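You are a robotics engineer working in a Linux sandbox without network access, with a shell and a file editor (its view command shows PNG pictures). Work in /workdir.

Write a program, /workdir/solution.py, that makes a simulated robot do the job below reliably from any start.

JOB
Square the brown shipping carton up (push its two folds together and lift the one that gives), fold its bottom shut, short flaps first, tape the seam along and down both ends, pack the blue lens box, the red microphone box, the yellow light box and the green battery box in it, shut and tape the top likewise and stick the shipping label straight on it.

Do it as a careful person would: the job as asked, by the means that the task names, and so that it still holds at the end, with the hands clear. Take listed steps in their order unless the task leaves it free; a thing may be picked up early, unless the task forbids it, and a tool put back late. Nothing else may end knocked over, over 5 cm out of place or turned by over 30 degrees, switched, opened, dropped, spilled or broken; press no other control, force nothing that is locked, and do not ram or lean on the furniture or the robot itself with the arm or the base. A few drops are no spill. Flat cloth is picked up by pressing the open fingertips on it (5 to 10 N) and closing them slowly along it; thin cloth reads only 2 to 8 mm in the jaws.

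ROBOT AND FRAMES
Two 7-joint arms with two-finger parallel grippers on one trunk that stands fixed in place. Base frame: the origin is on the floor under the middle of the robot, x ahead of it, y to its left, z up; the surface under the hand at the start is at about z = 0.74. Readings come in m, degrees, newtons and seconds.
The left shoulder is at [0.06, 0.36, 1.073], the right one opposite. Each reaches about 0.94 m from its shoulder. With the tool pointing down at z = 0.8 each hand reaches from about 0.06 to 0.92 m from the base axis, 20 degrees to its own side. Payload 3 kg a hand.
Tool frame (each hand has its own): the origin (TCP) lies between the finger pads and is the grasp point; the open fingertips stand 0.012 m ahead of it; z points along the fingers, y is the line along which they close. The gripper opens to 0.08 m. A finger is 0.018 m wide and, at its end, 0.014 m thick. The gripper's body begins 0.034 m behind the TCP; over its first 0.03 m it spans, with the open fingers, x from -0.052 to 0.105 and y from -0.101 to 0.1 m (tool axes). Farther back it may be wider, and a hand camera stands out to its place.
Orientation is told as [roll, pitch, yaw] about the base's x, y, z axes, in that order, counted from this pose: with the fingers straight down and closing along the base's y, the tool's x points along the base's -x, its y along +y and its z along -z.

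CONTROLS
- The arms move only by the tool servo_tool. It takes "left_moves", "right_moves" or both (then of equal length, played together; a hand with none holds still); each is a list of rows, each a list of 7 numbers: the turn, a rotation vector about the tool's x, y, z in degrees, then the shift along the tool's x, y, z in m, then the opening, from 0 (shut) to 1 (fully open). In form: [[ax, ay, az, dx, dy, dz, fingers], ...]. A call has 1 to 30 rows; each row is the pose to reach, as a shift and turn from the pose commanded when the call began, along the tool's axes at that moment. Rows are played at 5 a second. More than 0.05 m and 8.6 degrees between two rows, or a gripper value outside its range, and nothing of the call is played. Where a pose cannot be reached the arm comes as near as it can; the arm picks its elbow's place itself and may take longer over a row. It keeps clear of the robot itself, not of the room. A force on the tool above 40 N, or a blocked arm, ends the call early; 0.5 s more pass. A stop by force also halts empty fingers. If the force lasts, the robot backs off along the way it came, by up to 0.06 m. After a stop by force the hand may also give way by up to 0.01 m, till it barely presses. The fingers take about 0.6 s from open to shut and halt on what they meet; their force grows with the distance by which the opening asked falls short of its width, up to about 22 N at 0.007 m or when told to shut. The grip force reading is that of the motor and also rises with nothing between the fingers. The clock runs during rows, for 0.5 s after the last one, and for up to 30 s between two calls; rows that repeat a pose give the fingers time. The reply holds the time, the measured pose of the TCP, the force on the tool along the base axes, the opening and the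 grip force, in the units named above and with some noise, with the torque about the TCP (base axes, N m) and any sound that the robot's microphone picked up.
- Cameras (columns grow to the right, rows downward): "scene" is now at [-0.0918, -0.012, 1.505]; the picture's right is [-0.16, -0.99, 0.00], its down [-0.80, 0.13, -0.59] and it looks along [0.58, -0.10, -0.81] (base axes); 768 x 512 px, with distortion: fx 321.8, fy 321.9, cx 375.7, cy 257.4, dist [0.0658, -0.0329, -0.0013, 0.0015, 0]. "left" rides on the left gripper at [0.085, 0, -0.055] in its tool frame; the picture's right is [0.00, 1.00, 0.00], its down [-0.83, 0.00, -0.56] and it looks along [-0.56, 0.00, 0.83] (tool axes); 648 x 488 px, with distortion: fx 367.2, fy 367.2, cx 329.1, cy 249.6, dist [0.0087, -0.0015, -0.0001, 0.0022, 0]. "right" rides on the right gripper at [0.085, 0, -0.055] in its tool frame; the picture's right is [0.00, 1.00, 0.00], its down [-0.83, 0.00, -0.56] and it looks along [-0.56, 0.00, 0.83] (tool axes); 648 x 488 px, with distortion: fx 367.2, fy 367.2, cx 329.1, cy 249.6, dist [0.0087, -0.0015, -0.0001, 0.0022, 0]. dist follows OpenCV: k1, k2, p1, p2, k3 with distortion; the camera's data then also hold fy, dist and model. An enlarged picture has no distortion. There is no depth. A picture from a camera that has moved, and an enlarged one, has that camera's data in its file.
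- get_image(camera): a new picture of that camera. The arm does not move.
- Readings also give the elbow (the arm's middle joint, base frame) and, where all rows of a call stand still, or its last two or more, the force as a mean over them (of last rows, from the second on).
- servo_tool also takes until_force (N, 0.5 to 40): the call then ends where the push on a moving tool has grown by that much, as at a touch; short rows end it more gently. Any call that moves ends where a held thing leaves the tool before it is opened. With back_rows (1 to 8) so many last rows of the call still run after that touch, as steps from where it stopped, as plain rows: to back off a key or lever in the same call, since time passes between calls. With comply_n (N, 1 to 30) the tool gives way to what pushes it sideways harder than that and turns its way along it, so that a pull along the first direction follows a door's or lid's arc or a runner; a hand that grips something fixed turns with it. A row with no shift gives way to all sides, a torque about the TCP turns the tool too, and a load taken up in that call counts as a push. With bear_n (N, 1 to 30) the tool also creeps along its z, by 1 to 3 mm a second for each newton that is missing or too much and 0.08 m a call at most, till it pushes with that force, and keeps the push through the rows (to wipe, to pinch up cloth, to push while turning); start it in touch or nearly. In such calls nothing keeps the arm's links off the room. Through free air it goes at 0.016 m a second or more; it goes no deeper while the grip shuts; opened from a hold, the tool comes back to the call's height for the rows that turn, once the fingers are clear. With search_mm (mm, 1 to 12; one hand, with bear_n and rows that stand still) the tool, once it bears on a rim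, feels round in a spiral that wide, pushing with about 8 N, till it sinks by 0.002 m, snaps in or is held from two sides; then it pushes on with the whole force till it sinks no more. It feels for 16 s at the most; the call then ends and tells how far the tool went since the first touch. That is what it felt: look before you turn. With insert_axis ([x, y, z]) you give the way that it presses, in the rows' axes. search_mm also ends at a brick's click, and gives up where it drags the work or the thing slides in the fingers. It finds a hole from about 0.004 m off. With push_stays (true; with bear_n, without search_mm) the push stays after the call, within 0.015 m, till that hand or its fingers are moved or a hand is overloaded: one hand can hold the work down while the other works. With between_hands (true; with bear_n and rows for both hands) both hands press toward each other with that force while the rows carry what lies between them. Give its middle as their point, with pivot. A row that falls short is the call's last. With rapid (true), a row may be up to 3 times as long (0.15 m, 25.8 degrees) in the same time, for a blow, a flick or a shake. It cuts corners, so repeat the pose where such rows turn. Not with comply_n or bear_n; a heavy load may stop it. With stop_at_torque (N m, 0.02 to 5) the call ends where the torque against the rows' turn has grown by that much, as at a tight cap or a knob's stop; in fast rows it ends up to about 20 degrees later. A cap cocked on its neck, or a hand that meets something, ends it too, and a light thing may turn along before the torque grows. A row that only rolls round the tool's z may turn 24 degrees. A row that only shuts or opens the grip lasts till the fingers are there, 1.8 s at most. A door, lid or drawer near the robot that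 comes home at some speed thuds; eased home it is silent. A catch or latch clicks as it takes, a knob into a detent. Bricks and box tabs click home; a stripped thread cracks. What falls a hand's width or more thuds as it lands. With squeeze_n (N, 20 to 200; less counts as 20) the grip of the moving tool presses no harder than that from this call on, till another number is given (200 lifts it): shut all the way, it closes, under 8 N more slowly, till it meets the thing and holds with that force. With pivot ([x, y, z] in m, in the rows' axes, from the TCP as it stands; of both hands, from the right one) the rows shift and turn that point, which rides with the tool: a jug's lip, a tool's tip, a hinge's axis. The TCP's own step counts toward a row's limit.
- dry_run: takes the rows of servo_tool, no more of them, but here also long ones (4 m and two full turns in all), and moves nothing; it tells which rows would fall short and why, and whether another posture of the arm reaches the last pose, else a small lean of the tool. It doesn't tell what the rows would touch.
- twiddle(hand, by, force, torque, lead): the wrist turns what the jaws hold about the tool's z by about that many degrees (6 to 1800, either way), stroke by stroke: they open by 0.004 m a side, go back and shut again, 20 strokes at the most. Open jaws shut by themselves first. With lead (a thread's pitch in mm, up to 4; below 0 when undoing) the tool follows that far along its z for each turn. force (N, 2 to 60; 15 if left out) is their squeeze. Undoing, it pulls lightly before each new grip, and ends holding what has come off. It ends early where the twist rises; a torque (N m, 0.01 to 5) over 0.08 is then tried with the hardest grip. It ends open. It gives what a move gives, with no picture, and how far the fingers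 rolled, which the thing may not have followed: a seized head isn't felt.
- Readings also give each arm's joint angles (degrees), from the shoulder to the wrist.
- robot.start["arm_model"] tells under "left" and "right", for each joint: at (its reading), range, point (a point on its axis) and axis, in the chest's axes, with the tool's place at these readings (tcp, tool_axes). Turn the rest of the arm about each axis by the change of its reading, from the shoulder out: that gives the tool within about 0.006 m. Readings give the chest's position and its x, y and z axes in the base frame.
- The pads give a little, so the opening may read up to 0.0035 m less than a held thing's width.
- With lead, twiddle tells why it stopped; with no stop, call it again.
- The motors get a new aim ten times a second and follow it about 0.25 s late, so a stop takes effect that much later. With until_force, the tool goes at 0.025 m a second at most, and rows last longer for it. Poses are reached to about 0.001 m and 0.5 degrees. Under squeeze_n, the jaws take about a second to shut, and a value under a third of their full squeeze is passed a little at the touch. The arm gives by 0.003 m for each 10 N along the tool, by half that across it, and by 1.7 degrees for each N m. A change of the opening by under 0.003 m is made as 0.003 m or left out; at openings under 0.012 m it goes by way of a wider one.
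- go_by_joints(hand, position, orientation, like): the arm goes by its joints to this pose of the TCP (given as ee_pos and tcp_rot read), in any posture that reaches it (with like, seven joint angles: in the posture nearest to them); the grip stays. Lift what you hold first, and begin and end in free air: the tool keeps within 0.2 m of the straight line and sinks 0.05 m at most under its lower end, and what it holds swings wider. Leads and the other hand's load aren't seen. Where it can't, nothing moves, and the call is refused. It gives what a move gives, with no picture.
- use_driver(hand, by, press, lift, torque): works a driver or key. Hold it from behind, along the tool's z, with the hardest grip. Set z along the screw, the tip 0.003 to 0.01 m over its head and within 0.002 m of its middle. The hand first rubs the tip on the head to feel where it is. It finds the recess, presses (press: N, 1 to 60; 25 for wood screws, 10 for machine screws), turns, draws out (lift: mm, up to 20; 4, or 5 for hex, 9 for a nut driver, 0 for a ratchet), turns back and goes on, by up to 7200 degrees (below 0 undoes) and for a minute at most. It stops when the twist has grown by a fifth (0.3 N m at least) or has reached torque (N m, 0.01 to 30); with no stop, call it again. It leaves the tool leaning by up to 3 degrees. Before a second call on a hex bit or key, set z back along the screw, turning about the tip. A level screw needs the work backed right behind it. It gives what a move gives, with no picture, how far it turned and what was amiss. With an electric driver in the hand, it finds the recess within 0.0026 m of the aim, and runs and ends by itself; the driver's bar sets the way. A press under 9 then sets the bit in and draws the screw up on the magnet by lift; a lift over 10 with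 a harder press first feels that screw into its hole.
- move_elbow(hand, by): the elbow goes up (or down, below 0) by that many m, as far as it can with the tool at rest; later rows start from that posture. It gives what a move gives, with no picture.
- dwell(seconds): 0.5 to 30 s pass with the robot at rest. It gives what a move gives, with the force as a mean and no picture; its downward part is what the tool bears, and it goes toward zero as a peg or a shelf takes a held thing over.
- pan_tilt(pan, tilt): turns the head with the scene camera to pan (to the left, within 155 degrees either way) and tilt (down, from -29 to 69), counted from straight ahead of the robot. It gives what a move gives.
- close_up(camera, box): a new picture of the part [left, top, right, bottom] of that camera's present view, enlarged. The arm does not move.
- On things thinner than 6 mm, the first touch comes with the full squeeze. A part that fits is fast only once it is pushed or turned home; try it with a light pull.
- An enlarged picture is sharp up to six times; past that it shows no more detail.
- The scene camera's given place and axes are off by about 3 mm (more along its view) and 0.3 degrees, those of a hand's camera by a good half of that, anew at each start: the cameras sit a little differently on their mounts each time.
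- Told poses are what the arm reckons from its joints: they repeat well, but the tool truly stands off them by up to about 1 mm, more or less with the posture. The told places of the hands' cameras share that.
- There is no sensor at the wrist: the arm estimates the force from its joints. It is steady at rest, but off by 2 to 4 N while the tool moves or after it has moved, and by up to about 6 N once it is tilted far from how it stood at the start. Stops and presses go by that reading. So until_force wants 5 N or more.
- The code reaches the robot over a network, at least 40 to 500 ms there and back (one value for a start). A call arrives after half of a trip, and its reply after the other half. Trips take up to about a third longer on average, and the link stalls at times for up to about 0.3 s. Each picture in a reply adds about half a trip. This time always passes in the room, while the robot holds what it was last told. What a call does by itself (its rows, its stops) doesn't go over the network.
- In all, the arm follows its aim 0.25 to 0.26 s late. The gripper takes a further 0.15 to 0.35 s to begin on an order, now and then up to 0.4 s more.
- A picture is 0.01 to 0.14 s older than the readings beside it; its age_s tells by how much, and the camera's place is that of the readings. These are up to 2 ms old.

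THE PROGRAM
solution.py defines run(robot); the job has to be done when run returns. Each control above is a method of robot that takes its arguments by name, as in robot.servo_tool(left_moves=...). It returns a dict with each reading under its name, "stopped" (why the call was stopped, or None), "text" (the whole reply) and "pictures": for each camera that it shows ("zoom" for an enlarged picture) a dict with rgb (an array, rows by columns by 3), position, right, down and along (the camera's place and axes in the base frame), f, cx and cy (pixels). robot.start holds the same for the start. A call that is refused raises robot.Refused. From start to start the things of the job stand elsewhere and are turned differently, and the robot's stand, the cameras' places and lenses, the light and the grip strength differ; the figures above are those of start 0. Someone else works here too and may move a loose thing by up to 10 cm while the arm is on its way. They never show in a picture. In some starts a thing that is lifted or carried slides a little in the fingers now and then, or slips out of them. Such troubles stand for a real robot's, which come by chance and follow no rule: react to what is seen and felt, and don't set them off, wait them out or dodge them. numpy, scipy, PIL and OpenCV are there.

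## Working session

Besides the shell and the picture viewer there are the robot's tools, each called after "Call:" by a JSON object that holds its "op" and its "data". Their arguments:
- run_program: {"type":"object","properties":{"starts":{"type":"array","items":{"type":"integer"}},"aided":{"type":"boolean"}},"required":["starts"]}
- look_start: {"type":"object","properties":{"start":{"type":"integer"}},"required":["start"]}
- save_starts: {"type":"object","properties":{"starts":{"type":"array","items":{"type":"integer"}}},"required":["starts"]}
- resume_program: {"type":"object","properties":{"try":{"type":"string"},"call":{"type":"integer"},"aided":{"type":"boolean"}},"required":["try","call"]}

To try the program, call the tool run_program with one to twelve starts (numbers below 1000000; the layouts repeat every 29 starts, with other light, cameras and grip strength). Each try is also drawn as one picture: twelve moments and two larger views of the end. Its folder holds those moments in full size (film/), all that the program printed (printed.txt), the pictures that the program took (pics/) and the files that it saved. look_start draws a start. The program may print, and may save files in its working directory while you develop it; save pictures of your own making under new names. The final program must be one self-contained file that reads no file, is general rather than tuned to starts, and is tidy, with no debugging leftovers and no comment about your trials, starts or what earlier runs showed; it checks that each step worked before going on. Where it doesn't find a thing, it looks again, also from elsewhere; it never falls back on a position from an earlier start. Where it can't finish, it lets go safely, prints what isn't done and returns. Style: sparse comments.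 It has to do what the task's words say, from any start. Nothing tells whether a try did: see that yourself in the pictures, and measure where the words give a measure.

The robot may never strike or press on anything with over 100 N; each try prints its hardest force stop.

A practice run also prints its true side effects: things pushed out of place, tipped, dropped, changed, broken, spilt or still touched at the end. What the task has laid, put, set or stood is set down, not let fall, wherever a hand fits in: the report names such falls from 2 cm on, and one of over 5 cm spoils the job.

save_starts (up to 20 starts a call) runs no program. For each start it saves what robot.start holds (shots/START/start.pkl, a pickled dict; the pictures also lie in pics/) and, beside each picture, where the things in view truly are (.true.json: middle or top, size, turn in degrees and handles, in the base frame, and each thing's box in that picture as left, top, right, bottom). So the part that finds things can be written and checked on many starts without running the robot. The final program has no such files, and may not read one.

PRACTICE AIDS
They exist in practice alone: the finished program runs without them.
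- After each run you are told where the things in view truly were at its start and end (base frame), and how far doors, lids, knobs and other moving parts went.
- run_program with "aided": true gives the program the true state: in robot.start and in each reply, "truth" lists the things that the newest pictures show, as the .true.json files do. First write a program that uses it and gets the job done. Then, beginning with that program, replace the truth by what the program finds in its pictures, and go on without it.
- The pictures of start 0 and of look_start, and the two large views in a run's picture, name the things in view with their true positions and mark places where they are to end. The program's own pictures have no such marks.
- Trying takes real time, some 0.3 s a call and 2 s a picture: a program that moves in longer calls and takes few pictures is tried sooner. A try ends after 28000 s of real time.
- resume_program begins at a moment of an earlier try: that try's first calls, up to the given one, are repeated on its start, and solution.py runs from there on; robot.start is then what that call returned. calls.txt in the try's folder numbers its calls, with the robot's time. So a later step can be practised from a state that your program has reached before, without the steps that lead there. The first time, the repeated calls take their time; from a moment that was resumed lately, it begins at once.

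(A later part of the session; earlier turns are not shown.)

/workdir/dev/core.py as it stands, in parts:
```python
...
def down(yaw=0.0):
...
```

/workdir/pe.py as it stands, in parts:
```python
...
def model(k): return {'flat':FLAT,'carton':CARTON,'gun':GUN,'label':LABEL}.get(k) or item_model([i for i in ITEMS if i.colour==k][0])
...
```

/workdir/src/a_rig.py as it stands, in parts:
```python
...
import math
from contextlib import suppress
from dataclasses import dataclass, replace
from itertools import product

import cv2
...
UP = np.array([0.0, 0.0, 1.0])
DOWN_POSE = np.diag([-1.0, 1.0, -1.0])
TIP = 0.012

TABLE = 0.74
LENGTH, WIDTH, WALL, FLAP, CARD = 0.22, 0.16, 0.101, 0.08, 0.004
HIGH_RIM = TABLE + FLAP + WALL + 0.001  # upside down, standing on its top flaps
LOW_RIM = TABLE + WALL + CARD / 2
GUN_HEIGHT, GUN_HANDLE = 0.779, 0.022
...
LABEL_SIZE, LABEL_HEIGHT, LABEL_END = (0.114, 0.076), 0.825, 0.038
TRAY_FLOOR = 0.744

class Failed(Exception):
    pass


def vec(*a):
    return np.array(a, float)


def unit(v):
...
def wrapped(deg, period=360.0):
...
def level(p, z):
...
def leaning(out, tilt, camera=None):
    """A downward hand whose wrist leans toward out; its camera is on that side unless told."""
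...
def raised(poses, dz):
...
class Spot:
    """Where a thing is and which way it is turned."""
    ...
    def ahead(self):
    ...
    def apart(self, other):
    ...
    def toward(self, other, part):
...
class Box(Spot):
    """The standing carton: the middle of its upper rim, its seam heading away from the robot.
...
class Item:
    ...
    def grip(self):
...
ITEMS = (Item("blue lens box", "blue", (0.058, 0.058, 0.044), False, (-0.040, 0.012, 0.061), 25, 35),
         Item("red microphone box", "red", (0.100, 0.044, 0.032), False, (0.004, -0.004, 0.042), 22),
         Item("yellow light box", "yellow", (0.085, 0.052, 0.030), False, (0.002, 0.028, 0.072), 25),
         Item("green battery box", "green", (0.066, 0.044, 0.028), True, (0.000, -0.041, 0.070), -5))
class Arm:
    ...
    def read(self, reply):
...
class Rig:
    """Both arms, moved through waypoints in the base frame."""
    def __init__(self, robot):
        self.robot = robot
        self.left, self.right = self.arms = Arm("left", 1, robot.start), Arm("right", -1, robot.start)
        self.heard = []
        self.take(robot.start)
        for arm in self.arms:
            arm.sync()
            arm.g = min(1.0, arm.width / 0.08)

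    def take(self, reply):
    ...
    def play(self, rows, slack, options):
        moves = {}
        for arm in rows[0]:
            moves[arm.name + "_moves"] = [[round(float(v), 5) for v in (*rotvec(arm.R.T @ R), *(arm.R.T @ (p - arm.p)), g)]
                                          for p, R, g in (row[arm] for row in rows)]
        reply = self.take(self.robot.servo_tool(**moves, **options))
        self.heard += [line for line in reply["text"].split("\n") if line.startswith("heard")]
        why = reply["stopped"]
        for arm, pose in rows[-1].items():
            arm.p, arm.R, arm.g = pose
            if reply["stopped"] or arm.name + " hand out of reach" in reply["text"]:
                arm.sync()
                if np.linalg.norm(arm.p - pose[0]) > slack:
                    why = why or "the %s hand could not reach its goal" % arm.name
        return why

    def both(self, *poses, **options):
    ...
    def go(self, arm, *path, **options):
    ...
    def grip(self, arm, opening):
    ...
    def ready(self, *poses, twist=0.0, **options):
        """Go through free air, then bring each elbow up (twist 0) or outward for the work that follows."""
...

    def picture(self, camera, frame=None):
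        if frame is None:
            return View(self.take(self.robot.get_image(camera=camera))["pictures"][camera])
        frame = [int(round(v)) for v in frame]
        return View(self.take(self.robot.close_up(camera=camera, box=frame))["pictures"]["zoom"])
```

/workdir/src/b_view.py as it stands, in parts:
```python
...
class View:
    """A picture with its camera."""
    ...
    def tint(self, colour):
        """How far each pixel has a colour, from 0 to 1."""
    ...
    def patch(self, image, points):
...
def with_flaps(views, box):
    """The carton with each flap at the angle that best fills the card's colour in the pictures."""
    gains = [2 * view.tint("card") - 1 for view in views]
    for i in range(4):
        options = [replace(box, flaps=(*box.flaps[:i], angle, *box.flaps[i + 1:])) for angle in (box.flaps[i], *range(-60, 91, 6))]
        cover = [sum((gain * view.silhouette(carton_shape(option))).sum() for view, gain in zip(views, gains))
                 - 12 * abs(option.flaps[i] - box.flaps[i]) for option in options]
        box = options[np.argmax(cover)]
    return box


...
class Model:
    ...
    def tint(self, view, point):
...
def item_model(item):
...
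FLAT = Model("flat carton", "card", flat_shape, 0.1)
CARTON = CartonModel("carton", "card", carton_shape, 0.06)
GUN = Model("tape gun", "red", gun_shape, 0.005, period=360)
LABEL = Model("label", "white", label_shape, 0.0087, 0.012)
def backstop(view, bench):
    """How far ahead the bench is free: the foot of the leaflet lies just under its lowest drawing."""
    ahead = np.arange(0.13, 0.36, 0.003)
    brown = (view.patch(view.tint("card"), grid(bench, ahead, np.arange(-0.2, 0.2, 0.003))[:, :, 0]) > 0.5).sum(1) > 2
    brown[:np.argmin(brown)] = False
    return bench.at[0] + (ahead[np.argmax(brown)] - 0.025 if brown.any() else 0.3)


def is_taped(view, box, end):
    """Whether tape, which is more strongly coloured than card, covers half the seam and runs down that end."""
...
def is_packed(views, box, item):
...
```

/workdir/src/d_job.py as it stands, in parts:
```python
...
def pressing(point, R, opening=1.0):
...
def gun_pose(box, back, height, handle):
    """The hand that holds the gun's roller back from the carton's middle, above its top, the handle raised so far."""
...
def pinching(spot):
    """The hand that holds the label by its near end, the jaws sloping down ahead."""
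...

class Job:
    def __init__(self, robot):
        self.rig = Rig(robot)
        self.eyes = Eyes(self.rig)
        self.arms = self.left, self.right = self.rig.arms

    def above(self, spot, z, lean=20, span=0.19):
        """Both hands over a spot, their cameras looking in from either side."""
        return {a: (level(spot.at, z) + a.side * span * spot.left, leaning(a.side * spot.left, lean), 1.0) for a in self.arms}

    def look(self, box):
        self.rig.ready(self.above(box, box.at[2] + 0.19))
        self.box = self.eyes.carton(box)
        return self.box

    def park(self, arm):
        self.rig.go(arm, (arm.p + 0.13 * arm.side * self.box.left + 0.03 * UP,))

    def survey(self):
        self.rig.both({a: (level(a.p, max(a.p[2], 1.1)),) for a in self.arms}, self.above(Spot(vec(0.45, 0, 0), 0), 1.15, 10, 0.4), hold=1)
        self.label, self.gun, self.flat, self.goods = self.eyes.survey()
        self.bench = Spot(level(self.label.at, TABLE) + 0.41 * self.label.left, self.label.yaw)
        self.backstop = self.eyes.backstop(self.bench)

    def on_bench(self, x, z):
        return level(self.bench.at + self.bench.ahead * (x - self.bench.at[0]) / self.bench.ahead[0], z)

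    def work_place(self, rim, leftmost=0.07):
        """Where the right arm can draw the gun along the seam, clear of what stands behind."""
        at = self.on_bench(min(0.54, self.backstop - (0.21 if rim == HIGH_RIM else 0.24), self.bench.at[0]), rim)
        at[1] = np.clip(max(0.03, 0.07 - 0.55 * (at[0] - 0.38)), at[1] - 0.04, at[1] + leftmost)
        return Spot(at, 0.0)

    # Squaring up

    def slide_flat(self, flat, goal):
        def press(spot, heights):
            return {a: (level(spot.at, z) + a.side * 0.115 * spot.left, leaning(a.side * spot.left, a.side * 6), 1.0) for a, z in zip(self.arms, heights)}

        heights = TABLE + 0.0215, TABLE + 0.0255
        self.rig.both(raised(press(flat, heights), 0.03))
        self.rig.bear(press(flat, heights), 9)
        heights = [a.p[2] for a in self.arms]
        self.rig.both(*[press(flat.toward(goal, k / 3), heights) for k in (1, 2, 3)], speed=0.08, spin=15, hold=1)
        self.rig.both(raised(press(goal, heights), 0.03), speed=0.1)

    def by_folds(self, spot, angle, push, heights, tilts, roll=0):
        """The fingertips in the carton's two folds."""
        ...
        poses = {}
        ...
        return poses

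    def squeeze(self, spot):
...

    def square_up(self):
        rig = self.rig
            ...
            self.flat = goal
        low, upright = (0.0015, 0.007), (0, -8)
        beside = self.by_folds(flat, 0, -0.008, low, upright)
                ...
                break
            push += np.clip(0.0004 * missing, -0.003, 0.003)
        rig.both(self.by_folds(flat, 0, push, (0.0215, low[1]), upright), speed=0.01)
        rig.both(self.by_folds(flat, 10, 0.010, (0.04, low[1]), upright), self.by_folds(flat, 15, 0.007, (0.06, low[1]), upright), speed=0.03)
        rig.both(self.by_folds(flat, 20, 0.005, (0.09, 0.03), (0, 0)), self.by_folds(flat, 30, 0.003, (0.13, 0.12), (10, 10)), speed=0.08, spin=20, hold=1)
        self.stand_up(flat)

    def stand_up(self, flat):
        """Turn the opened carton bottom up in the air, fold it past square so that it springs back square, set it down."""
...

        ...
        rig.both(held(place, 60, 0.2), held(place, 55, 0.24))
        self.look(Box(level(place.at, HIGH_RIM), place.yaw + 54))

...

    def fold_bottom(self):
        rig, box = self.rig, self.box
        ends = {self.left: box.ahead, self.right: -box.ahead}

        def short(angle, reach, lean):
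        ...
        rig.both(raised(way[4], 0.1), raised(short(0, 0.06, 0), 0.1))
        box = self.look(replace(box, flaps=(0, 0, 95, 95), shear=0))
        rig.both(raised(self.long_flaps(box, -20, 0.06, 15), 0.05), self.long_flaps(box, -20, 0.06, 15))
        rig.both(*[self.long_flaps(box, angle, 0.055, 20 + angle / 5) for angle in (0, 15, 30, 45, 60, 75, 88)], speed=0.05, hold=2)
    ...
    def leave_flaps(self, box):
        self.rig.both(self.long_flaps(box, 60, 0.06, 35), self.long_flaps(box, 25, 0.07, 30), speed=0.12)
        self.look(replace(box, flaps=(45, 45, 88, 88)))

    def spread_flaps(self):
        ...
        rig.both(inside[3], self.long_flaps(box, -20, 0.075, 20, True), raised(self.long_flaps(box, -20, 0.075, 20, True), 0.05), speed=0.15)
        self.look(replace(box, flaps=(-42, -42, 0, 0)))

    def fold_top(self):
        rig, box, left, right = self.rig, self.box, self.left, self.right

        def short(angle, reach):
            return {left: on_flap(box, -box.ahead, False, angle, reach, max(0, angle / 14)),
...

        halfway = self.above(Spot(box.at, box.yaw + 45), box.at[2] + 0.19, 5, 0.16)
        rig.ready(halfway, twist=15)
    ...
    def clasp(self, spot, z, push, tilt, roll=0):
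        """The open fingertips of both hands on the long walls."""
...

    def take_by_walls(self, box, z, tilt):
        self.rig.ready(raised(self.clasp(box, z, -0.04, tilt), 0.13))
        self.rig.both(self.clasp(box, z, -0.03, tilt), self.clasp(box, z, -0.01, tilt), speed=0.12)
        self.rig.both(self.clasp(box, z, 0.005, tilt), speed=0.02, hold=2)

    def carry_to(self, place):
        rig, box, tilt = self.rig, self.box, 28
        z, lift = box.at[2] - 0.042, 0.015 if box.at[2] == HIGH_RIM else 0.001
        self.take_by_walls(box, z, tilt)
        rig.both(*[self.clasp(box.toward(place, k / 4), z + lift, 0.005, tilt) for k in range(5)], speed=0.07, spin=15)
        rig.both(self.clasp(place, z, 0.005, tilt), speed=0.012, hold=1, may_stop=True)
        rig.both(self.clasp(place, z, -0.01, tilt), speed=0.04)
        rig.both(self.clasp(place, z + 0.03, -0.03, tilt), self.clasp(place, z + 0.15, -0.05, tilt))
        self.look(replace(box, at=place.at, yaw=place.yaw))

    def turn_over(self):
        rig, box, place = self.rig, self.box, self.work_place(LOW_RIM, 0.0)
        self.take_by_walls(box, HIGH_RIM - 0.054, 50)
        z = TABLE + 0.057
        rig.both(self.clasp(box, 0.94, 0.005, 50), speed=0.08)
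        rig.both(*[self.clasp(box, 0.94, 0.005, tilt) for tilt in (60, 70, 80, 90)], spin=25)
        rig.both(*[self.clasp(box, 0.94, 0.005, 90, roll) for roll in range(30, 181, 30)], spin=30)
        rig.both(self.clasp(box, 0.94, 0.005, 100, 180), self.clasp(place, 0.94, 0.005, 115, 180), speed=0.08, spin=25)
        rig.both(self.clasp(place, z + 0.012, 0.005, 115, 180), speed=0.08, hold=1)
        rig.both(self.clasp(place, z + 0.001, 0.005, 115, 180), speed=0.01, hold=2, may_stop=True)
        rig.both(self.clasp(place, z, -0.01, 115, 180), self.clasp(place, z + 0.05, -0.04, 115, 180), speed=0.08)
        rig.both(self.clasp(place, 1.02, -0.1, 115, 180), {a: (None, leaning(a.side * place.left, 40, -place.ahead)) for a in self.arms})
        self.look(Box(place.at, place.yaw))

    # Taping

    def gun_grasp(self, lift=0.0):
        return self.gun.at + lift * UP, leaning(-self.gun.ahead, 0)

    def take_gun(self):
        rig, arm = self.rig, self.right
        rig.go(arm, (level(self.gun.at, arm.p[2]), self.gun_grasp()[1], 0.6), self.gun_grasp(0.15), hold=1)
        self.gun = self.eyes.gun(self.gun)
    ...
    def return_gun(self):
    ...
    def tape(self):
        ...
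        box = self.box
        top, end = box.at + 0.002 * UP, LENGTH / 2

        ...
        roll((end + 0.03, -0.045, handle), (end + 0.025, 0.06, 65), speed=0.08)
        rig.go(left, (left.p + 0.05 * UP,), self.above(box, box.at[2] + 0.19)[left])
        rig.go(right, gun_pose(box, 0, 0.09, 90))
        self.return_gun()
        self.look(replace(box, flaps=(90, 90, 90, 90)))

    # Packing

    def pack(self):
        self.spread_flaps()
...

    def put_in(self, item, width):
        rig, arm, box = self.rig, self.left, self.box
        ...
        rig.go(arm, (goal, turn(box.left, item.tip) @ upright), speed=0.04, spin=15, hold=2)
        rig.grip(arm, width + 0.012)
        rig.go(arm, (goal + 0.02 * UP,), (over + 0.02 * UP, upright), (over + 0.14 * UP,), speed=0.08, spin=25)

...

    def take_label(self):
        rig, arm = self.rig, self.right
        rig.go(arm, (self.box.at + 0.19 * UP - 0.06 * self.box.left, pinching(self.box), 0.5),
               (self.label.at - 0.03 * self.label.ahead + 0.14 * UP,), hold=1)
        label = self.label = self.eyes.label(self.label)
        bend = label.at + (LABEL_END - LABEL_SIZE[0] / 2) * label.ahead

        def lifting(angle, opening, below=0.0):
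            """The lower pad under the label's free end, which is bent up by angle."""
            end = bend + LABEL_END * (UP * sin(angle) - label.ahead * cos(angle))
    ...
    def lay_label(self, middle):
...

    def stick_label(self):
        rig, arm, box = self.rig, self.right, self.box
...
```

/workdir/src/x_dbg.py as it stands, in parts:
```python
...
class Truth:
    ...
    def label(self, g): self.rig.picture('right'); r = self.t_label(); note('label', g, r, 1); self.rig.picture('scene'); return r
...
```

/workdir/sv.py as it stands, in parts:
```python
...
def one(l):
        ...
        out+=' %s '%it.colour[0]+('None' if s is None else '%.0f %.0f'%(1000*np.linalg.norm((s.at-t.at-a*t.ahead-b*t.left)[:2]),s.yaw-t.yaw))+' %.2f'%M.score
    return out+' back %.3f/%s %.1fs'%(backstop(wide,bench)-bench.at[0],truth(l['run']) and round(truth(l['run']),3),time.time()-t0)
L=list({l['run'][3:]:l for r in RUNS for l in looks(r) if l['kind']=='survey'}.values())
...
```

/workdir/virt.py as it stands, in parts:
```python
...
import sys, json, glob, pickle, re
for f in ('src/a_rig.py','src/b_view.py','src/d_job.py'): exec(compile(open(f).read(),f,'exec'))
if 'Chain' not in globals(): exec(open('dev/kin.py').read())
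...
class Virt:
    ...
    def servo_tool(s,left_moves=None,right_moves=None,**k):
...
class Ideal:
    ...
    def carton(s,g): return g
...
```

```bash
cd /workdir; python3 - <<'E'
s=open('src/b_view.py').read()
s=s.replace("""                 - 12 * abs(option.flaps[i] - box.flaps[i]) for option in options]""","""                 - 200 * (option.flaps[i] != box.flaps[i]) for option in options]""")
s=s.replace("""    brown = (view.patch(view.tint("card"), grid""","""    brown = (view.patch(view.tint("card") * (view.chroma > 0.29), grid""")
s=s.replace("    return bench.at[0] + (ahead[np.argmax(brown)] - 0.025 if brown.any() else 0.3)","    return ahead[np.argmax(brown)] - 0.025 if brown.any() else 0.3")
open('src/b_view.py','w').write(s)
s=open('sv.py').read(); s=s.replace("backstop(wide,bench)-bench.at[0]","backstop(wide,bench)"); open('sv.py','w').write(s)

s=open('src/a_rig.py').read()
s=s.replace("from contextlib import suppress","from contextlib import contextmanager, suppress")
s=s.replace("from dataclasses import dataclass, replace\n","from dataclasses import dataclass, replace\nfrom functools import partial\n")
s=s.replace('''class Failed(Exception):
    pass
''','''class Failed(Exception):
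    pass


def check(condition, otherwise):
    if not condition:
        raise Failed(otherwise)
''')
s=s.replace('''        reply = self.take(self.robot.servo_tool(**moves, **options))
''','''        try:
            reply = self.take(self.robot.servo_tool(**moves, **options))
        except self.robot.Refused as why:
            raise Failed(why) from why
''')
a=s.index("    def picture(self")
s=s[:a]+'''    def picture(self, camera):
        return View(self.take(self.robot.get_image(camera=camera))["pictures"][camera])

    def head_view(self, point, radius):
        """Turn the head to a point and take a close-up of what lies round it."""
        x, y, z = point - self.head
        self.take(self.robot.pan_tilt(pan=math.degrees(math.atan2(y, x)), tilt=min(69.0, math.degrees(math.atan2(-z, math.hypot(x, y))))))
        frame = [int(round(v)) for v in self.picture("scene").frame(point, radius)]
        return View(self.take(self.robot.close_up(camera="scene", box=frame))["pictures"]["zoom"])


'''
s=s.replace('''        self.heard = []
''','''        self.head = np.array(robot.start["pictures"]["scene"]["position"], float)
        self.heard = []
''')
open('src/a_rig.py','w').write(s)

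s=open('src/d_job.py').read()
a=s.index('class Job:'); b=s.index('    def on_bench')
s=s[:a]+'''class Job:
    def __init__(self, robot):
        self.rig = Rig(robot)
        self.arms = self.left, self.right = self.rig.arms
        self.box, self.views = None, []

    # Looking

    def above(self, spot, z, lean=20, span=0.19):
        """Both hands over a spot, their cameras looking in from either side."""
        return {a: (level(spot.at, z) + a.side * span * spot.left, leaning(a.side * spot.left, lean), 1.0) for a in self.arms}

    def rise(self):
        self.rig.both({a: (level(a.p, max(a.p[2], 1.1)),) for a in self.arms}, speed=0.15, may_stop=True)

    def stand_back(self, span=0.4):
        self.rise()
        self.rig.both(self.above(Spot(vec(0.45, 0, 0), 0), 1.15, 10, span), hold=1, slack=0.05)

    def seek(self, model, spot, *stations, twist=0.0):
        """Come near a thing through these stations, looking from each; follow it if it has been moved."""
        for attempt in range(4):
            for station in stations:
                guess, poses = spot, station(spot)
                if station is stations[0]:
                    self.rig.ready(poses, twist=twist)
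                else:
                    self.rig.both(poses, hold=1)
                self.views = [self.rig.picture(arm.name) for arm in poses]
                spot = model.find(self.views, guess)
                if spot is None or spot.apart(guess) > 0.03 or abs(spot.yaw - guess.yaw) > 15:
                    break
            else:
                return spot
            if spot is None:
                self.stand_back(0.4 + 0.04 * attempt)
                spot = model.find([self.rig.head_view(guess.at, 0.35)], guess, 0.4) or guess
        raise Failed("the %s was not found" % model.name)

    def look(self, box):
        self.box = self.seek(CARTON, box, lambda spot: self.above(spot, spot.at[2] + 0.19))
        return self.box

    def park(self, arm):
        self.rig.go(arm, self.above(self.box, self.box.at[2] + 0.22, span=0.32)[arm])

    def survey(self):
        def bench(label):
            return Spot(level(label.at, TABLE) + 0.41 * label.left, label.yaw)

        def find(model, at, yaw, radius):
            spot = model.find([view], Spot(at, yaw), radius)
            check(spot, "the %s was not found" % model.name)
            return spot

        for attempt, (aside, span) in enumerate(((0.0, 0.4), (-0.2, 0.5), (0.2, 0.5))):
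            self.stand_back(span)
            view = self.rig.head_view(vec(0.55, aside, TABLE), 0.42 + abs(aside))
            try:
                flat = self.flat = find(FLAT, vec(0.55, 0, TABLE), 0, 0.5)
                gun = self.gun = find(GUN, level(flat.at, GUN_HEIGHT) - vec(0, 0.3, 0), 0, 0.3)
                self.goods = {item.name: find(item_model(item), level(flat.at, TRAY_FLOOR + item.size[2] / 2) + vec(0, 0.33, 0), 0, 0.3)
                              for item in ITEMS}
                break
            except Failed:
                if attempt == 2:
                    raise
        guess = Spot(level(gun.at + 0.0935 * gun.ahead - 0.106 * gun.left, LABEL_HEIGHT), gun.yaw)
        self.label = self.seek(LABEL, guess, lambda spot: {self.right: self.above(spot, 1.02, 0, 0.04)[self.right]})
        self.bench = bench(self.label)
        self.backstop = self.bench.at[0] + backstop(view, bench(guess) if guess.apart(self.label) < 0.03 else self.bench)

'''+s[b:]
open('src/d_job.py','w').write(s)
E
python3 pe.py carton 60 10 0 | cut -c1-170 | tail -14; python3 pe.py carton 10 5 9 | cut -c1-170 | tail -14; python3 sv.py | sed 's/.*back//' | tr '\n' ' '; cat virt.py | head -70; cat va.sh
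```

```text
carton 0.92 0 0      n11 score 0.92/0.96 t0.4 mean [-0.3  0.2 -0.2  0.1  1.   0.5 -0.1 -0. ] sd [0.8 0.6 1.  1.  2.3 1.7 0.1 0. ]
carton 0.92 0 90     n11 score 0.89/0.95 t0.4 mean [ -0.5   0.1  -0.1   0.2   1.    0.5 -31.  -33.7] sd [ 0.9  0.8  0.7  0.8  2.3  1.7 22.  19.9]
carton 0.92 45 90    n22 score 0.80/0.93 t1.6 mean [ -0.4   0.2  -0.3   0.1   0.3  -1.1 -18.8 -16.8] sd [ 0.7  0.9  0.3  1.1  2.6  0.3 13.  14.5]
carton 0.92 90 90    n11 score 0.82/0.87 t0.8 mean [-0.5  0.1  0.2  0.3 -6.9 -7.4 -6.2 -6.1] sd [ 1.   1.   0.2  1.1  7.  11.7  2.9  2.7]
carton 0.84 0 0      n10 score 0.85/0.93 t0.4 mean [-0.4  0.2 -0.3  0.1  1.6  0.6 -0.1 -0. ] sd [0.5 0.8 1.  1.1 2.8 2.4 0.  0. ]
carton 0.84 -45 0    n17 score 0.86/0.91 t0.4 mean [-0.5  0.2 -0.2 -0.1 -0.7 -0.9 -0.1 -0. ] sd [0.8 0.7 0.6 0.9 0.3 0.2 0.  0.1]
carton 0.84 45 90    n8 score 0.81/0.92 t0.8 mean [ -0.4  -0.   -0.2   0.3   0.2  -1.  -18.   -8.2] sd [ 0.7  0.9  0.2  1.3  2.   0.4 28.3 13.6]
carton 0.84 90 90    n6 score 0.83/0.88 t0.4 mean [ -0.6  -0.3  -0.1   0.   -4.2  -7.1 -11.9  -1.9] sd [ 0.4  0.9  0.3  1.   6.7 10.  21.7  2.8]
carton 0.92 0 0      n11 score 0.92/0.96 t0.4 mean [-0.3  0.2 -0.2  0.1  2.1  2.2 -0.1 -0. ] sd [0.8 0.4 1.  1.  2.9 2.9 0.1 0. ]
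carton 0.92 0 90     n11 score 0.94/0.95 t0.4 mean [-0.6  0.1 -0.1  0.3 -0.1  0.  -3.2 -2. ] sd [0.9 0.6 0.7 0.8 0.  0.  0.4 0.4]
carton 0.92 45 90    n22 score 0.81/0.93 t0.4 mean [-0.4  0.1 -0.3  0.1 -0.2 -1.1 -3.  -1.8] sd [0.7 0.9 0.3 1.1 2.2 0.3 0.4 0.4]
carton 0.92 90 90    n11 score 0.84/0.86 t0.4 mean [-0.5  0.1  0.2  0.2 -3.6 -1.9 -3.  -1.8] sd [1.1 1.  0.2 1.  6.9 5.2 0.4 0.4]
carton 0.84 0 0      n10 score 0.85/0.93 t0.4 mean [-0.5  0.1 -0.3  0.1  1.6  2.4 -0.1 -0. ] sd [0.5 0.7 0.9 1.1 2.8 3.  0.  0. ]
carton 0.84 -45 0    n17 score 0.75/0.84 t2.6 mean [-0.6  0.2  0.  -0.  44.1 44.3 -0.1 -0. ] sd [0.6 0.6 0.5 1.1 3.1 3.  0.  0.1]
carton 0.84 45 90    n8 score 0.85/0.94 t0.4 mean [-0.4 -0.1 -0.3  0.3 -0.5 -1.   2.3  2.3] sd [0.7 0.8 0.2 1.3 0.6 0.4 0.1 0.1]
carton 0.84 90 90    n6 score 0.87/0.89 t0.4 mean [-0.6 -0.3 -0.1  0.  -0.2 -0.1  0.1  0.1] sd [0.5 0.9 0.3 1.  0.1 0.1 0.1 0.1]
 0.183/0.177 0.5s  0.192/0.21 0.4s  0.219/0.216 0.4s  0.225/0.219 0.7s  0.207/0.207 0.8s  0.162/0.159 0.5s  0.138/0.135 0.9s """virt.py LAYOUT [run] : kinematic dry run of the job"""
import sys, json, glob, pickle, re
for f in ('src/a_rig.py','src/b_view.py','src/d_job.py'): exec(compile(open(f).read(),f,'exec'))
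if 'Chain' not in globals(): exec(open('dev/kin.py').read())
np.set_printoptions(precision=3, suppress=True, linewidth=200)
def segd(a,b,c,d,n=9):
    t=np.linspace(0,1,n)[:,None]; return np.linalg.norm((a+(b-a)*t)[:,None]-(c+(d-c)*t)[None],axis=2).min()
def caps(C,q,side):
    at,R,p,s=C.forward(q); W=p[5]; ax=s[5]*side*-1
    fore=-s[4]*np.sign((W-p[3])@-s[4])
    e5=W-0.384*fore
    return dict(elbow=(p[2],p[3],.06),fore=(e5,W-.2*fore,.055),fore2=(W-.2*fore+.03*ax,W+.08*ax,.045),wrist=(W+.07*ax,W,.05),j7=(at-.26*R[:,2],at-.11*R[:,2],.048),
                hand=(at-.067*R[:,2]-.075*R[:,1],at-.067*R[:,2]+.075*R[:,1],.03),cam=(at-.065*R[:,2],at-.065*R[:,2]+.09*R[:,0],.02))
def gap(ch,q):
    A,B=caps(ch['left'],q['left'],1),caps(ch['right'],q['right'],-1)
    return min((segd(a[0],a[1],b[0],b[1])-a[2]-b[2],i+'-'+j) for i,a in A.items() for j,b in B.items())
class Virt:
    Refused=KeyError
    def __init__(s,i):
        d=s.d=pickle.load(open(f'shots/{i}/start.pkl','rb')); s.start=d
        s.ch={n:Chain(d['arm_model'][n],np.array(d['chest position']),d['chest axes']) for n in ('left','right')}
        s.q={n:np.array(d[n+'_joint angles'],float) for n in s.ch}; s.cmd={n:s.ch[n].forward(s.q[n])[:2] for n in s.ch}; s.w={n:.08 for n in s.ch}
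        s.start=dict(d,**s.reply()); s.rec=[]
    def where(s):
        f=sys._getframe(1)
        while f and not isinstance(f.f_locals.get('self'),Job): f=f.f_back
        g=f.f_back; 
        return '%s:%d'%(f.f_code.co_name,f.f_lineno)
    def force(s,n):
        f=sys._getframe(1); L={}
        while f: L.setdefault(f.f_code.co_name,f.f_locals); f=f.f_back
        if 'bear' in L: return [0,0,L['bear']['force']]
        if 'square_up' in L and 'push' in L['square_up']: return 26*L['square_up']['flat'].left*(1 if n=='left' else -1)
        return [0,0,0]
    def reply(s):
        r={'text':'heard: rip, snap','stopped':None,'pictures':{}}
        for n in s.ch:
            p,R=s.cmd[n]; r[n+'_ee_pos']=p; r[n+'_tcp_rot']=Rotation.from_matrix(R@DOWN_POSE).as_euler('xyz',degrees=True); r[n+'_wrist_force']=s.force(n)
            r[n+'_gripper_width']=s.w[n]; r[n+'_joint angles']=s.q[n]; r[n+'_elbow']=s.ch[n].forward(s.q[n])[2][3]
        return r
    def track(s,n,p,R):
        C=s.ch[n]; q=s.q[n].copy()
        for i in range(40):
            at,rot,pts,sp=C.forward(q); e=np.concatenate([p-at,WROT*np.radians(rotvec(R@rot.T))])
            if np.linalg.norm(e)<2e-4: break
            J=np.vstack([np.cross(sp,at-pts).T,WROT*sp.T]); dq=J.T@np.linalg.solve(J@J.T+DAMP*np.eye(6),e)
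            stuck=((q>C.high-1.5)&(dq>0))|((q<C.low+1.5)&(dq<0))
            if stuck.any(): J[:,stuck]=0; dq=J.T@np.linalg.solve(J@J.T+DAMP*np.eye(6),e)
            q=np.clip(q+np.degrees(dq)*min(1,.2/np.abs(dq).max()),C.low+1,C.high-1)
        jump=np.abs(q-s.q[n]).max(); s.q[n]=q; return np.linalg.norm(e),jump
    def servo_tool(s,left_moves=None,right_moves=None,**k):
        mv={n:m for n,m in (('left',left_moves),('right',right_moves)) if m}; base=dict(s.cmd); worst={n:(999,0) for n in s.ch}; g=(9,''); err=0; jump=0
        for i in range(len(next(iter(mv.values())))):
            for n,m in mv.items():
                p,R=base[n]; r=np.array(m[i]); new=(p+R@r[3:6],R@Rotation.from_rotvec(np.radians(r[:3])).as_matrix())
                assert np.linalg.norm(new[0]-s.cmd[n][0])<.0501 and np.linalg.norm(rotvec(new[1]@s.cmd[n][1].T))<8.61
                s.cmd[n]=new; s.w[n]=r[6]*.08; e,j=s.track(n,*new); err=max(err,e); jump=max(jump,j)
                C=s.ch[n]; mm=np.minimum(s.q[n]-C.low,C.high-s.q[n]); worst[n]=min(worst[n],(mm.min(),mm.argmin()+1))
            if i%2==0 or i==len(m)-1: g=min(g,gap(s.ch,s.q))
        s.rec.append(dict(at=s.where(),q={n:s.q[n].copy() for n in s.q},worst=worst,gap=g,err=err,jump=jump,cmd=dict(s.cmd)))
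        return s.reply()
    def go_by_joints(s,hand,position,orientation,like):
        p=np.array(position); R=Rotation.from_euler('xyz',orientation,degrees=True).as_matrix()@DOWN_POSE; C=s.ch[hand]; q0=s.q[hand].copy(); p0=s.cmd[hand][0]
        s.q[hand]=np.array(like,float); e,_=s.track(hand,p,R); s.cmd[hand]=(p,R); q1=s.q[hand].copy(); g=(9,''); wander=0
        for t in np.linspace(0,1,9):
            q=q0+(q1-q0)*t; wander=max(wander,np.linalg.norm(C.forward(q)[0]-(p0+(p-p0)*t))); g=min(g,gap(s.ch,dict(s.q,**{hand:q})))
        s.rec.append(dict(at=s.where()+' J%s %.3f'%(hand[0],wander),q={n:s.q[n].copy() for n in s.q},worst={n:(999,0) for n in s.ch},gap=g,err=e,jump=0,cmd=dict(s.cmd)))
        return s.reply()
WROT,DAMP=.3,1e-4
def things(i):
python3 virt.py all > v/t.txt; sed 's/  */ /g' v/t.txt | awk '{k=$3; e=$NF; n[k]++; if(e>.001){m[k]++; l[k]=l[k]" "$1}; if(!(k in w)||e>w[k]){w[k]=e; s[k]=$0}} END{for(k in n) print n[k], m[k]+0, s[k], "|", l[k]}' | sort -k5,5 | cut -c1-210
```

```bash
cd /workdir; python3 - <<'E'
s=open('src/a_rig.py').read()
s=s.replace('''        self.head = np.array(robot.start["pictures"]["scene"]["position"], float)
''','').replace("point - self.head","point - HEAD").replace("TIP = 0.012\n","TIP = 0.012\nHEAD = np.array([-0.09, 0.0, 1.5])\n")
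open('src/a_rig.py','w').write(s)

s=open('src/d_job.py').read()
def rep(old,new,n=1):
    global s
    assert s.count(old)==n,(s.count(old),old)
    s=s.replace(old,new)
def between(a,b,new):
    global s
    i=s.index(a); j=s.index(b,i) if b else len(s); s=s[:i]+new+s[j:]

between('    def square_up(self):','        low, upright =','''    @contextmanager
    def carrying(self, spot):
        """Should the work with both hands fail, lower the carton till it rests and part the hands."""
        try:
            yield
        except Failed:
            self.rig.both({a: (a.p - max(0.0, min(0.14, a.p[2] - 0.76)) * UP,) for a in self.arms}, speed=0.025, until_force=8, may_stop=True)
            apart = unit(level(self.left.p - self.right.p, 0))
            self.rig.both({a: (a.p + 0.02 * a.side * apart,) for a in self.arms}, speed=0.04, may_stop=True)
            raise

    def lay_out(self):
        """Slide the flat carton to where there is room for the fingers at both folds."""
        back = np.clip(self.bench.at[0] - 0.38, 0.125, 0.15)
        goal = Spot(self.bench.at - back * self.bench.ahead + 0.005 * self.bench.left, self.bench.yaw)
        for _ in range(4):
            flat = self.flat = self.seek(FLAT, self.flat, lambda spot: self.above(replace(spot, at=spot.at + 0.03 * spot.ahead), 0.98, 10))
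            if abs((flat.at - goal.at) @ goal.left) < 0.008 and flat.apart(goal) < 0.02 and abs(flat.yaw - goal.yaw) < 4:
                return flat
            self.slide_flat(flat, goal)
            self.flat = goal
        raise Failed("the flat carton would not slide into place")

    def square_up(self):
        if self.box is None:
            flat = self.lay_out()
            with self.carrying():
                self.open_up(flat)
                box = self.stand_up(flat)
            self.look(box)
        check(abs(self.box.shear) < 12, "the carton does not stand square")

    def open_up(self, flat):
        rig = self.rig
''')
rep("def carrying(self, spot):","def carrying(self):")
rep('''            push += np.clip(0.0004 * missing, -0.003, 0.003)
''','''            push += np.clip(0.0004 * missing, -0.003, 0.003)
        check(missing < 12, "the fingers missed the carton's folds")
''')
rep('''speed=0.08, spin=20, hold=1)
        self.stand_up(flat)
''','''speed=0.08, spin=20, hold=1)
        check(self.squeeze(flat) - free < 15, "the carton did not open")
''')
rep("        self.look(Box(level(place.at, HIGH_RIM), place.yaw + 54))","        return Box(level(place.at, HIGH_RIM), place.yaw + 54)")

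rep('''    def fold_bottom(self):
        rig, box = self.rig, self.box
''','''    def fold_short_flaps(self):
        """Crease them far past flat, so that they stay down."""
        rig, box = self.rig, self.box
''')
rep('''        box = self.look(replace(box, flaps=(0, 0, 95, 95), shear=0))
''','''        check(min(self.look(replace(box, flaps=(0, 0, 93, 93))).flaps[2:]) > 25, "a short flap is still up")

    def fold_long_flaps(self):
        rig, box = self.rig, self.box
''')
rep('''        self.look(replace(box, flaps=(45, 45, 88, 88)))
''','''        flaps = self.look(replace(box, flaps=(43, 43, 90, 90))).flaps
        check(min(flaps[:2]) > 25 and min(flaps[2:]) > 45, "the flaps are not folded in")
''')
rep('''        rig, box = self.rig, self.box
        inside = [''','''        rig, box = self.rig, self.box
        inside = [''')
rep('''        self.look(replace(box, flaps=(-42, -42, 0, 0)))
''','''        check(max(self.look(replace(box, flaps=(-41, -41, 0, 0))).flaps[:2]) < -20, "the long flaps are in the way")
''')
rep('''        halfway = self.above(''','''        check(max(box.flaps[:2]) < -20, "the long flaps are in the way")
        halfway = self.above(''')

between('    def take_by_walls','    # Taping','''    def take_by_walls(self, box, z, tilt):
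        self.rig.ready(raised(self.clasp(box, z, -0.04, tilt), 0.13))
        self.rig.both(self.clasp(box, z, -0.03, tilt), self.clasp(box, z, -0.01, tilt), speed=0.12)
        free = self.squeeze(box)
        self.rig.both(self.clasp(box, z, 0.005, tilt), speed=0.02, hold=2)
        check(self.squeeze(box) - free > 4, "the hands missed the carton")

    def carry_to(self, place):
        rig, box, tilt = self.rig, self.box, 28
        z, lift = box.at[2] - 0.042, 0.015 if box.at[2] == HIGH_RIM else 0.001
        self.take_by_walls(box, z, tilt)
        with self.carrying():
            rig.both(*[self.clasp(box.toward(place, k / 4), z + lift, 0.005, tilt) for k in range(5)], speed=0.07, spin=15)
        rig.both(self.clasp(place, z, 0.005, tilt), speed=0.012, hold=1, may_stop=True)
        rig.both(self.clasp(place, z, -0.01, tilt), speed=0.04)
        rig.both(self.clasp(place, z + 0.03, -0.03, tilt), self.clasp(place, z + 0.15, -0.05, tilt))
        self.look(replace(box, at=place.at, yaw=place.yaw))

    def turn_over(self):
        rig, box, place = self.rig, self.box, self.work_place(LOW_RIM, 0.0)
        if box.at[2] == HIGH_RIM:
            self.take_by_walls(box, HIGH_RIM - 0.054, 50)
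            z = TABLE + 0.057
            with self.carrying():
                rig.both(self.clasp(box, 0.94, 0.005, 50), speed=0.08)
                rig.both(*[self.clasp(box, 0.94, 0.005, tilt) for tilt in (60, 70, 80, 90)], spin=25)
                rig.both(*[self.clasp(box, 0.94, 0.005, 90, roll) for roll in range(30, 181, 30)], spin=30)
                self.box = Box(place.at, place.yaw)
                rig.both(self.clasp(box, 0.94, 0.005, 100, 180), self.clasp(place, 0.94, 0.005, 115, 180), speed=0.08, spin=25)
                rig.both(self.clasp(place, z + 0.012, 0.005, 115, 180), speed=0.08, hold=1)
            rig.both(self.clasp(place, z + 0.001, 0.005, 115, 180), speed=0.01, hold=2, may_stop=True)
            rig.both(self.clasp(place, z, -0.01, 115, 180), self.clasp(place, z + 0.05, -0.04, 115, 180), speed=0.08)
            rig.both(self.clasp(place, 1.02, -0.1, 115, 180), {a: (None, leaning(a.side * place.left, 40, -place.ahead)) for a in self.arms})
            self.look(self.box)
        check(max(self.box.flaps) < 20, "the carton does not stand open")

''')

between('    def gun_grasp','        top, end =','''    def pick(self, arm, grasp, width, name):
        """Close on a thing that is this wide and lift it a little; grasp gives the hand's pose at a height over it."""
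        rig, opening = self.rig, grasp(0.0)[2]
        rig.go(arm, grasp(0.0), speed=0.05, hold=1)
        rig.grip(arm, 0.0)
        if abs(arm.width - width) > 0.005:
            rig.grip(arm, 0.08 * opening)
            raise Failed("the grip on the %s missed" % name)
        rig.go(arm, grasp(0.03)[:1], speed=0.05)

    def put_back(self, arm, grasp, height):
        rig = self.rig
        rig.go(arm, grasp(height)[:2], grasp(0.03)[:2], speed=0.15, spin=30, slack=0.03)
        rig.go(arm, grasp(0.0)[:2], speed=0.03, hold=1, may_stop=True)
        rig.grip(arm, 0.08 * grasp(0.0)[2])
        rig.go(arm, grasp(0.2), slack=0.03)

    def tape(self):
        rig, arm = self.rig, self.right

        def grasp(gun, lift):
            return gun.at + lift * UP, leaning(-gun.ahead, 0), 0.6

        place = self.work_place(self.box.at[2])
        for _ in range(2):
            if self.box.apart(place) > 0.01 or abs(self.box.yaw) > 3:
                self.carry_to(place)
        rig.go(arm, grasp(self.gun, max(0.15, arm.p[2] - GUN_HEIGHT)))
        self.gun = self.seek(GUN, self.gun, *[lambda spot, lift=lift: {arm: grasp(spot, lift)} for lift in (0.15, 0.05)])
        self.pick(arm, partial(grasp, self.gun), GUN_HANDLE, GUN.name)
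        try:
            rig.go(arm, grasp(self.gun, 0.3)[:1], speed=0.15)
            self.draw_tape()
        finally:
            self.rise()
            rig.go(self.left, self.above(self.box, self.box.at[2] + 0.19)[self.left])
            if arm.width > GUN_HANDLE / 2:
                rig.go(arm, gun_pose(self.box, 0, 0.09, 90))
                self.put_back(arm, partial(grasp, self.gun), 0.33)
        box = self.look(replace(self.box, flaps=(90, 90, 90, 90)))
        check(min(box.flaps[:2]) > 58, "the tape does not hold the flaps")
        ends = {self.left: 1, self.right: -1}
        rig.both({a: (box.at + end * LENGTH / 2 * box.ahead + 0.11 * UP, leaning(end * box.ahead, 0)) for a, end in ends.items()}, hold=1, slack=0.03)
        cover = [is_taped(rig.picture(a.name), box, end) for a, end in ends.items()]
        check(np.min(cover) > 0.6, "the tape is incomplete")

    def draw_tape(self):
        """Roll up the far end, along the seam and down the near end and cut, while the left hand holds the carton."""
        rig, box, left, right = self.rig, self.box, self.left, self.right
''')
rep('''        rig.go(left, (left.p + 0.05 * UP,), self.above(box, box.at[2] + 0.19)[left])
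        rig.go(right, gun_pose(box, 0, 0.09, 90))
        self.return_gun()
        self.look(replace(box, flaps=(90, 90, 90, 90)))
''','''        rig.go(left, (left.p + 0.05 * UP,))
''')

between('    def pack(self):','    def put_in','''    def pack(self, item):
        rig, arm = self.rig, self.left

        def grasp(spot, lift):
            camera = spot.left if item.by_ends else spot.ahead if far else -spot.ahead
            return spot.at + (item.size[2] / 2 + lift) * UP, leaning(-camera, item.lean, camera), min(1.0, (item.grip + 0.02) / 0.08)

        if is_packed(self.views, self.box, item):
            return
        spot = self.goods[item.name]
        far = spot.at[0] > 0.69
        self.park(self.right)
        rig.go(arm, grasp(spot, 0.2), slack=0.05)
        spot = self.goods[item.name] = self.seek(item_model(item), spot, *[lambda at, lift=lift: {arm: grasp(at, lift)} for lift in (0.12, 0.045)], twist=30)
        self.pick(arm, partial(grasp, spot), item.grip, item.name)
        try:
            rig.go(arm, grasp(spot, 0.2)[:1], speed=0.15, slack=0.03)
            self.put_in(item)
        except Failed:
            if arm.g == 0 and arm.width > item.grip / 2:
                self.rise()
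                self.put_back(arm, partial(grasp, spot), 0.2)
            raise
        check(is_packed([rig.picture(arm.name)], self.box, item), "the %s is not in the carton" % item.name)

''')
rep("def put_in(self, item, width):","def put_in(self, item):")
rep("        rig.grip(arm, width + 0.012)\n","        rig.grip(arm, item.grip + 0.012)\n")
rep('''        check(max(box.flaps[:2]) < -20, "the long flaps are in the way")
        halfway = self.above(Spot(box.at, box.yaw + 45), box.at[2] + 0.19, 5, 0.16)
''','''        check(max(box.flaps[:2]) < -20, "the long flaps are in the way")
        halfway = self.above(Spot(box.at, box.yaw + 45), box.at[2] + 0.19, 5, 0.16)
''')
rep("        rig, box, left, right = self.rig, self.box, self.left, self.right\n\n        def short(angle, reach):","        rig, box, left, right = self.rig, self.look(self.box), self.left, self.right\n\n        def short(angle, reach):")

between('    def take_label(self):','        bend =','''    def take_label(self):
        rig, arm = self.rig, self.right

        def hover(spot):
            return {arm: (spot.at - 0.085 * spot.ahead + 0.06 * spot.left + 0.11 * UP, pinching(spot), 0.5)}

        rig.go(arm, (self.box.at + 0.19 * UP - 0.06 * self.box.left, pinching(self.box), 0.5), raised(hover(self.label), 0.03)[arm])
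        label = self.label = self.seek(LABEL, self.label, hover)
''')
between('    def stick_label(self):',None,'''    def label_on_carton(self):
        """The label as both hands' cameras see it on the carton's top, or None."""
        box = self.look(self.box)
        label = LABEL.find(self.views, Spot(self.label_place(), box.yaw), 0.05)
        return label if label and label.apart(box) < LENGTH / 2 else None

    def label_place(self):
        return self.box.at + 0.002 * UP - 0.04 * self.box.left - 0.03 * self.box.ahead

    def stick_label(self):
        rig, arm = self.rig, self.right
        label = self.label_on_carton()
        if label is None:
            self.park(self.left)
            self.take_label()
            self.lay_label(self.label_place())
            label = self.label_on_carton()
        check(label, "the label is not on the carton")
        R = leaning(-label.left, 0)
        self.park(self.left)
        rig.go(arm, (label.at + 0.1 * UP, R, 1.0))
        for opening in (1.0, 0.52, 0.0):
            rig.go(arm, pressing(label.at + 0.008 * UP, R, opening), speed=0.08, hold=3)
            rig.go(arm, pressing(label.at - 0.003 * UP, R, opening), (None,), pressing(label.at + 0.008 * UP, R, opening), speed=0.012, may_stop=True)
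        rig.go(arm, (label.at + 0.12 * UP,))
        label = self.label_on_carton()
        check(label and abs(wrapped(label.yaw - self.box.yaw, 90)) < 8, "the label is not straight on the carton")

    def steps(self):
        return (("finding the things", self.survey), ("squaring the carton up", self.square_up),
                ("folding the bottom's short flaps", self.fold_short_flaps), ("folding the bottom's long flaps", self.fold_long_flaps),
                ("taping the bottom", self.tape), ("turning the carton over", self.turn_over), ("opening the top", self.spread_flaps),
                *[("packing the " + item.name, partial(self.pack, item)) for item in ITEMS],
                ("folding the top shut", self.fold_top), ("taping the top", self.tape), ("sticking the label on", self.stick_label))

    def attempt(self, step, tries=3):
        """Do a step, and again after a fresh look if it fails; returns the last trouble or None."""
        for again in range(tries):
            try:
                if again and self.box:
                    self.look(self.box)
                return step()
            except Failed as why:
                trouble = why
                with suppress(Failed):
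                    self.rise()
        return trouble


def run(robot):
    job = Job(robot)
    steps = job.steps()
    for i, (_, step) in enumerate(steps):
        trouble = job.attempt(step)
        if trouble:
            print("Stopped: %s. Not done: %s." % (trouble, ", ".join(name for name, _ in steps[i:])))
            return
    print("The carton is packed, taped and labelled.")
''')
open('src/d_job.py','w').write(s)
E
sed -n 70,140p virt.py
```

```text
def things(i):
    d=json.load(open(glob.glob(f'shots/{i}/pics/*scene.true.json')[0])); d=d if isinstance(d,list) else d['things']; return {t['name']:t for t in d}
class Ideal:
    def __init__(s,rig): s.rig=rig
    def survey(s):
        T=things(LAY); t=T['shipping label']; lab=Spot(vec(*t['centre']),t['yaw']+90)
        def rel(dx,dy,z,yaw=0): return Spot(level(lab.at+dx*lab.ahead+dy*lab.left,z),lab.yaw+yaw)
        t=T.get('brown shipping carton',dict(centre=[.41,-.01,0],yaw=-92)); y=t['yaw']+90
        goods={it.name:rel(*a) for it,a in zip(ITEMS,((.008,.784,.766,4),(-.018,.696,.76,-2),(-.125,.786,.759,3),(-.142,.696,.758,-5)))}
        return lab,rel(-.0935,.106,GUN_HEIGHT),Spot(level(t['centre'],TABLE)-.08*heading(y+90),y),goods
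    def backstop(s,b): return b.at[0]+BACK
    def flat(s,g): return g
    def carton(s,g): return g
    gun=label=flat
    def item(s,i,g): return g
Eyes=Ideal; BACK=.18
BACKS=json.load(open('back.json'))
def simulate(i,back=0):
    global LAY,BACK; LAY,BACK=i,BACKS[str(i)]+back; v=Virt(i); job=Job(v)
    for name,step in job.steps(): step()
    return v.rec
def show(r): return '%-28s L%s R%s m L%d/q%d R%d/q%d gap %.3f %s jump %d err %.4f'%(r['at'],np.round(r['q']['left']).astype(int).tolist(),np.round(r['q']['right']).astype(int).tolist(),*r['worst']['left'],*r['worst']['right'],*r['gap'],r['jump'],r['err'])
def flagged(a):
    return ['%d %.2f '%a+show(r).replace(', ',',') for r in simulate(*a) if min(w[0] for w in r['worst'].values())<MM or r['gap'][0]<GG or r['err']>.001 or r['jump']>35 or ' J' in r['at'] and float(r['at'].split()[-1])>.05]
MM,GG=3,.02
import warnings; warnings.simplefilter('ignore')
if __name__=='__main__' and sys.argv[1]=='all':
    from multiprocessing import Pool
    with Pool(2) as P:
        for L in P.map(flagged,[(i,-.005) for i in range(29)]):
            for l in L: print(l)
elif __name__=='__main__':
    for r in simulate(int(sys.argv[1]),float(sys.argv[2]) if len(sys.argv)>2 else 0): print(show(r).replace(', ',','))
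```

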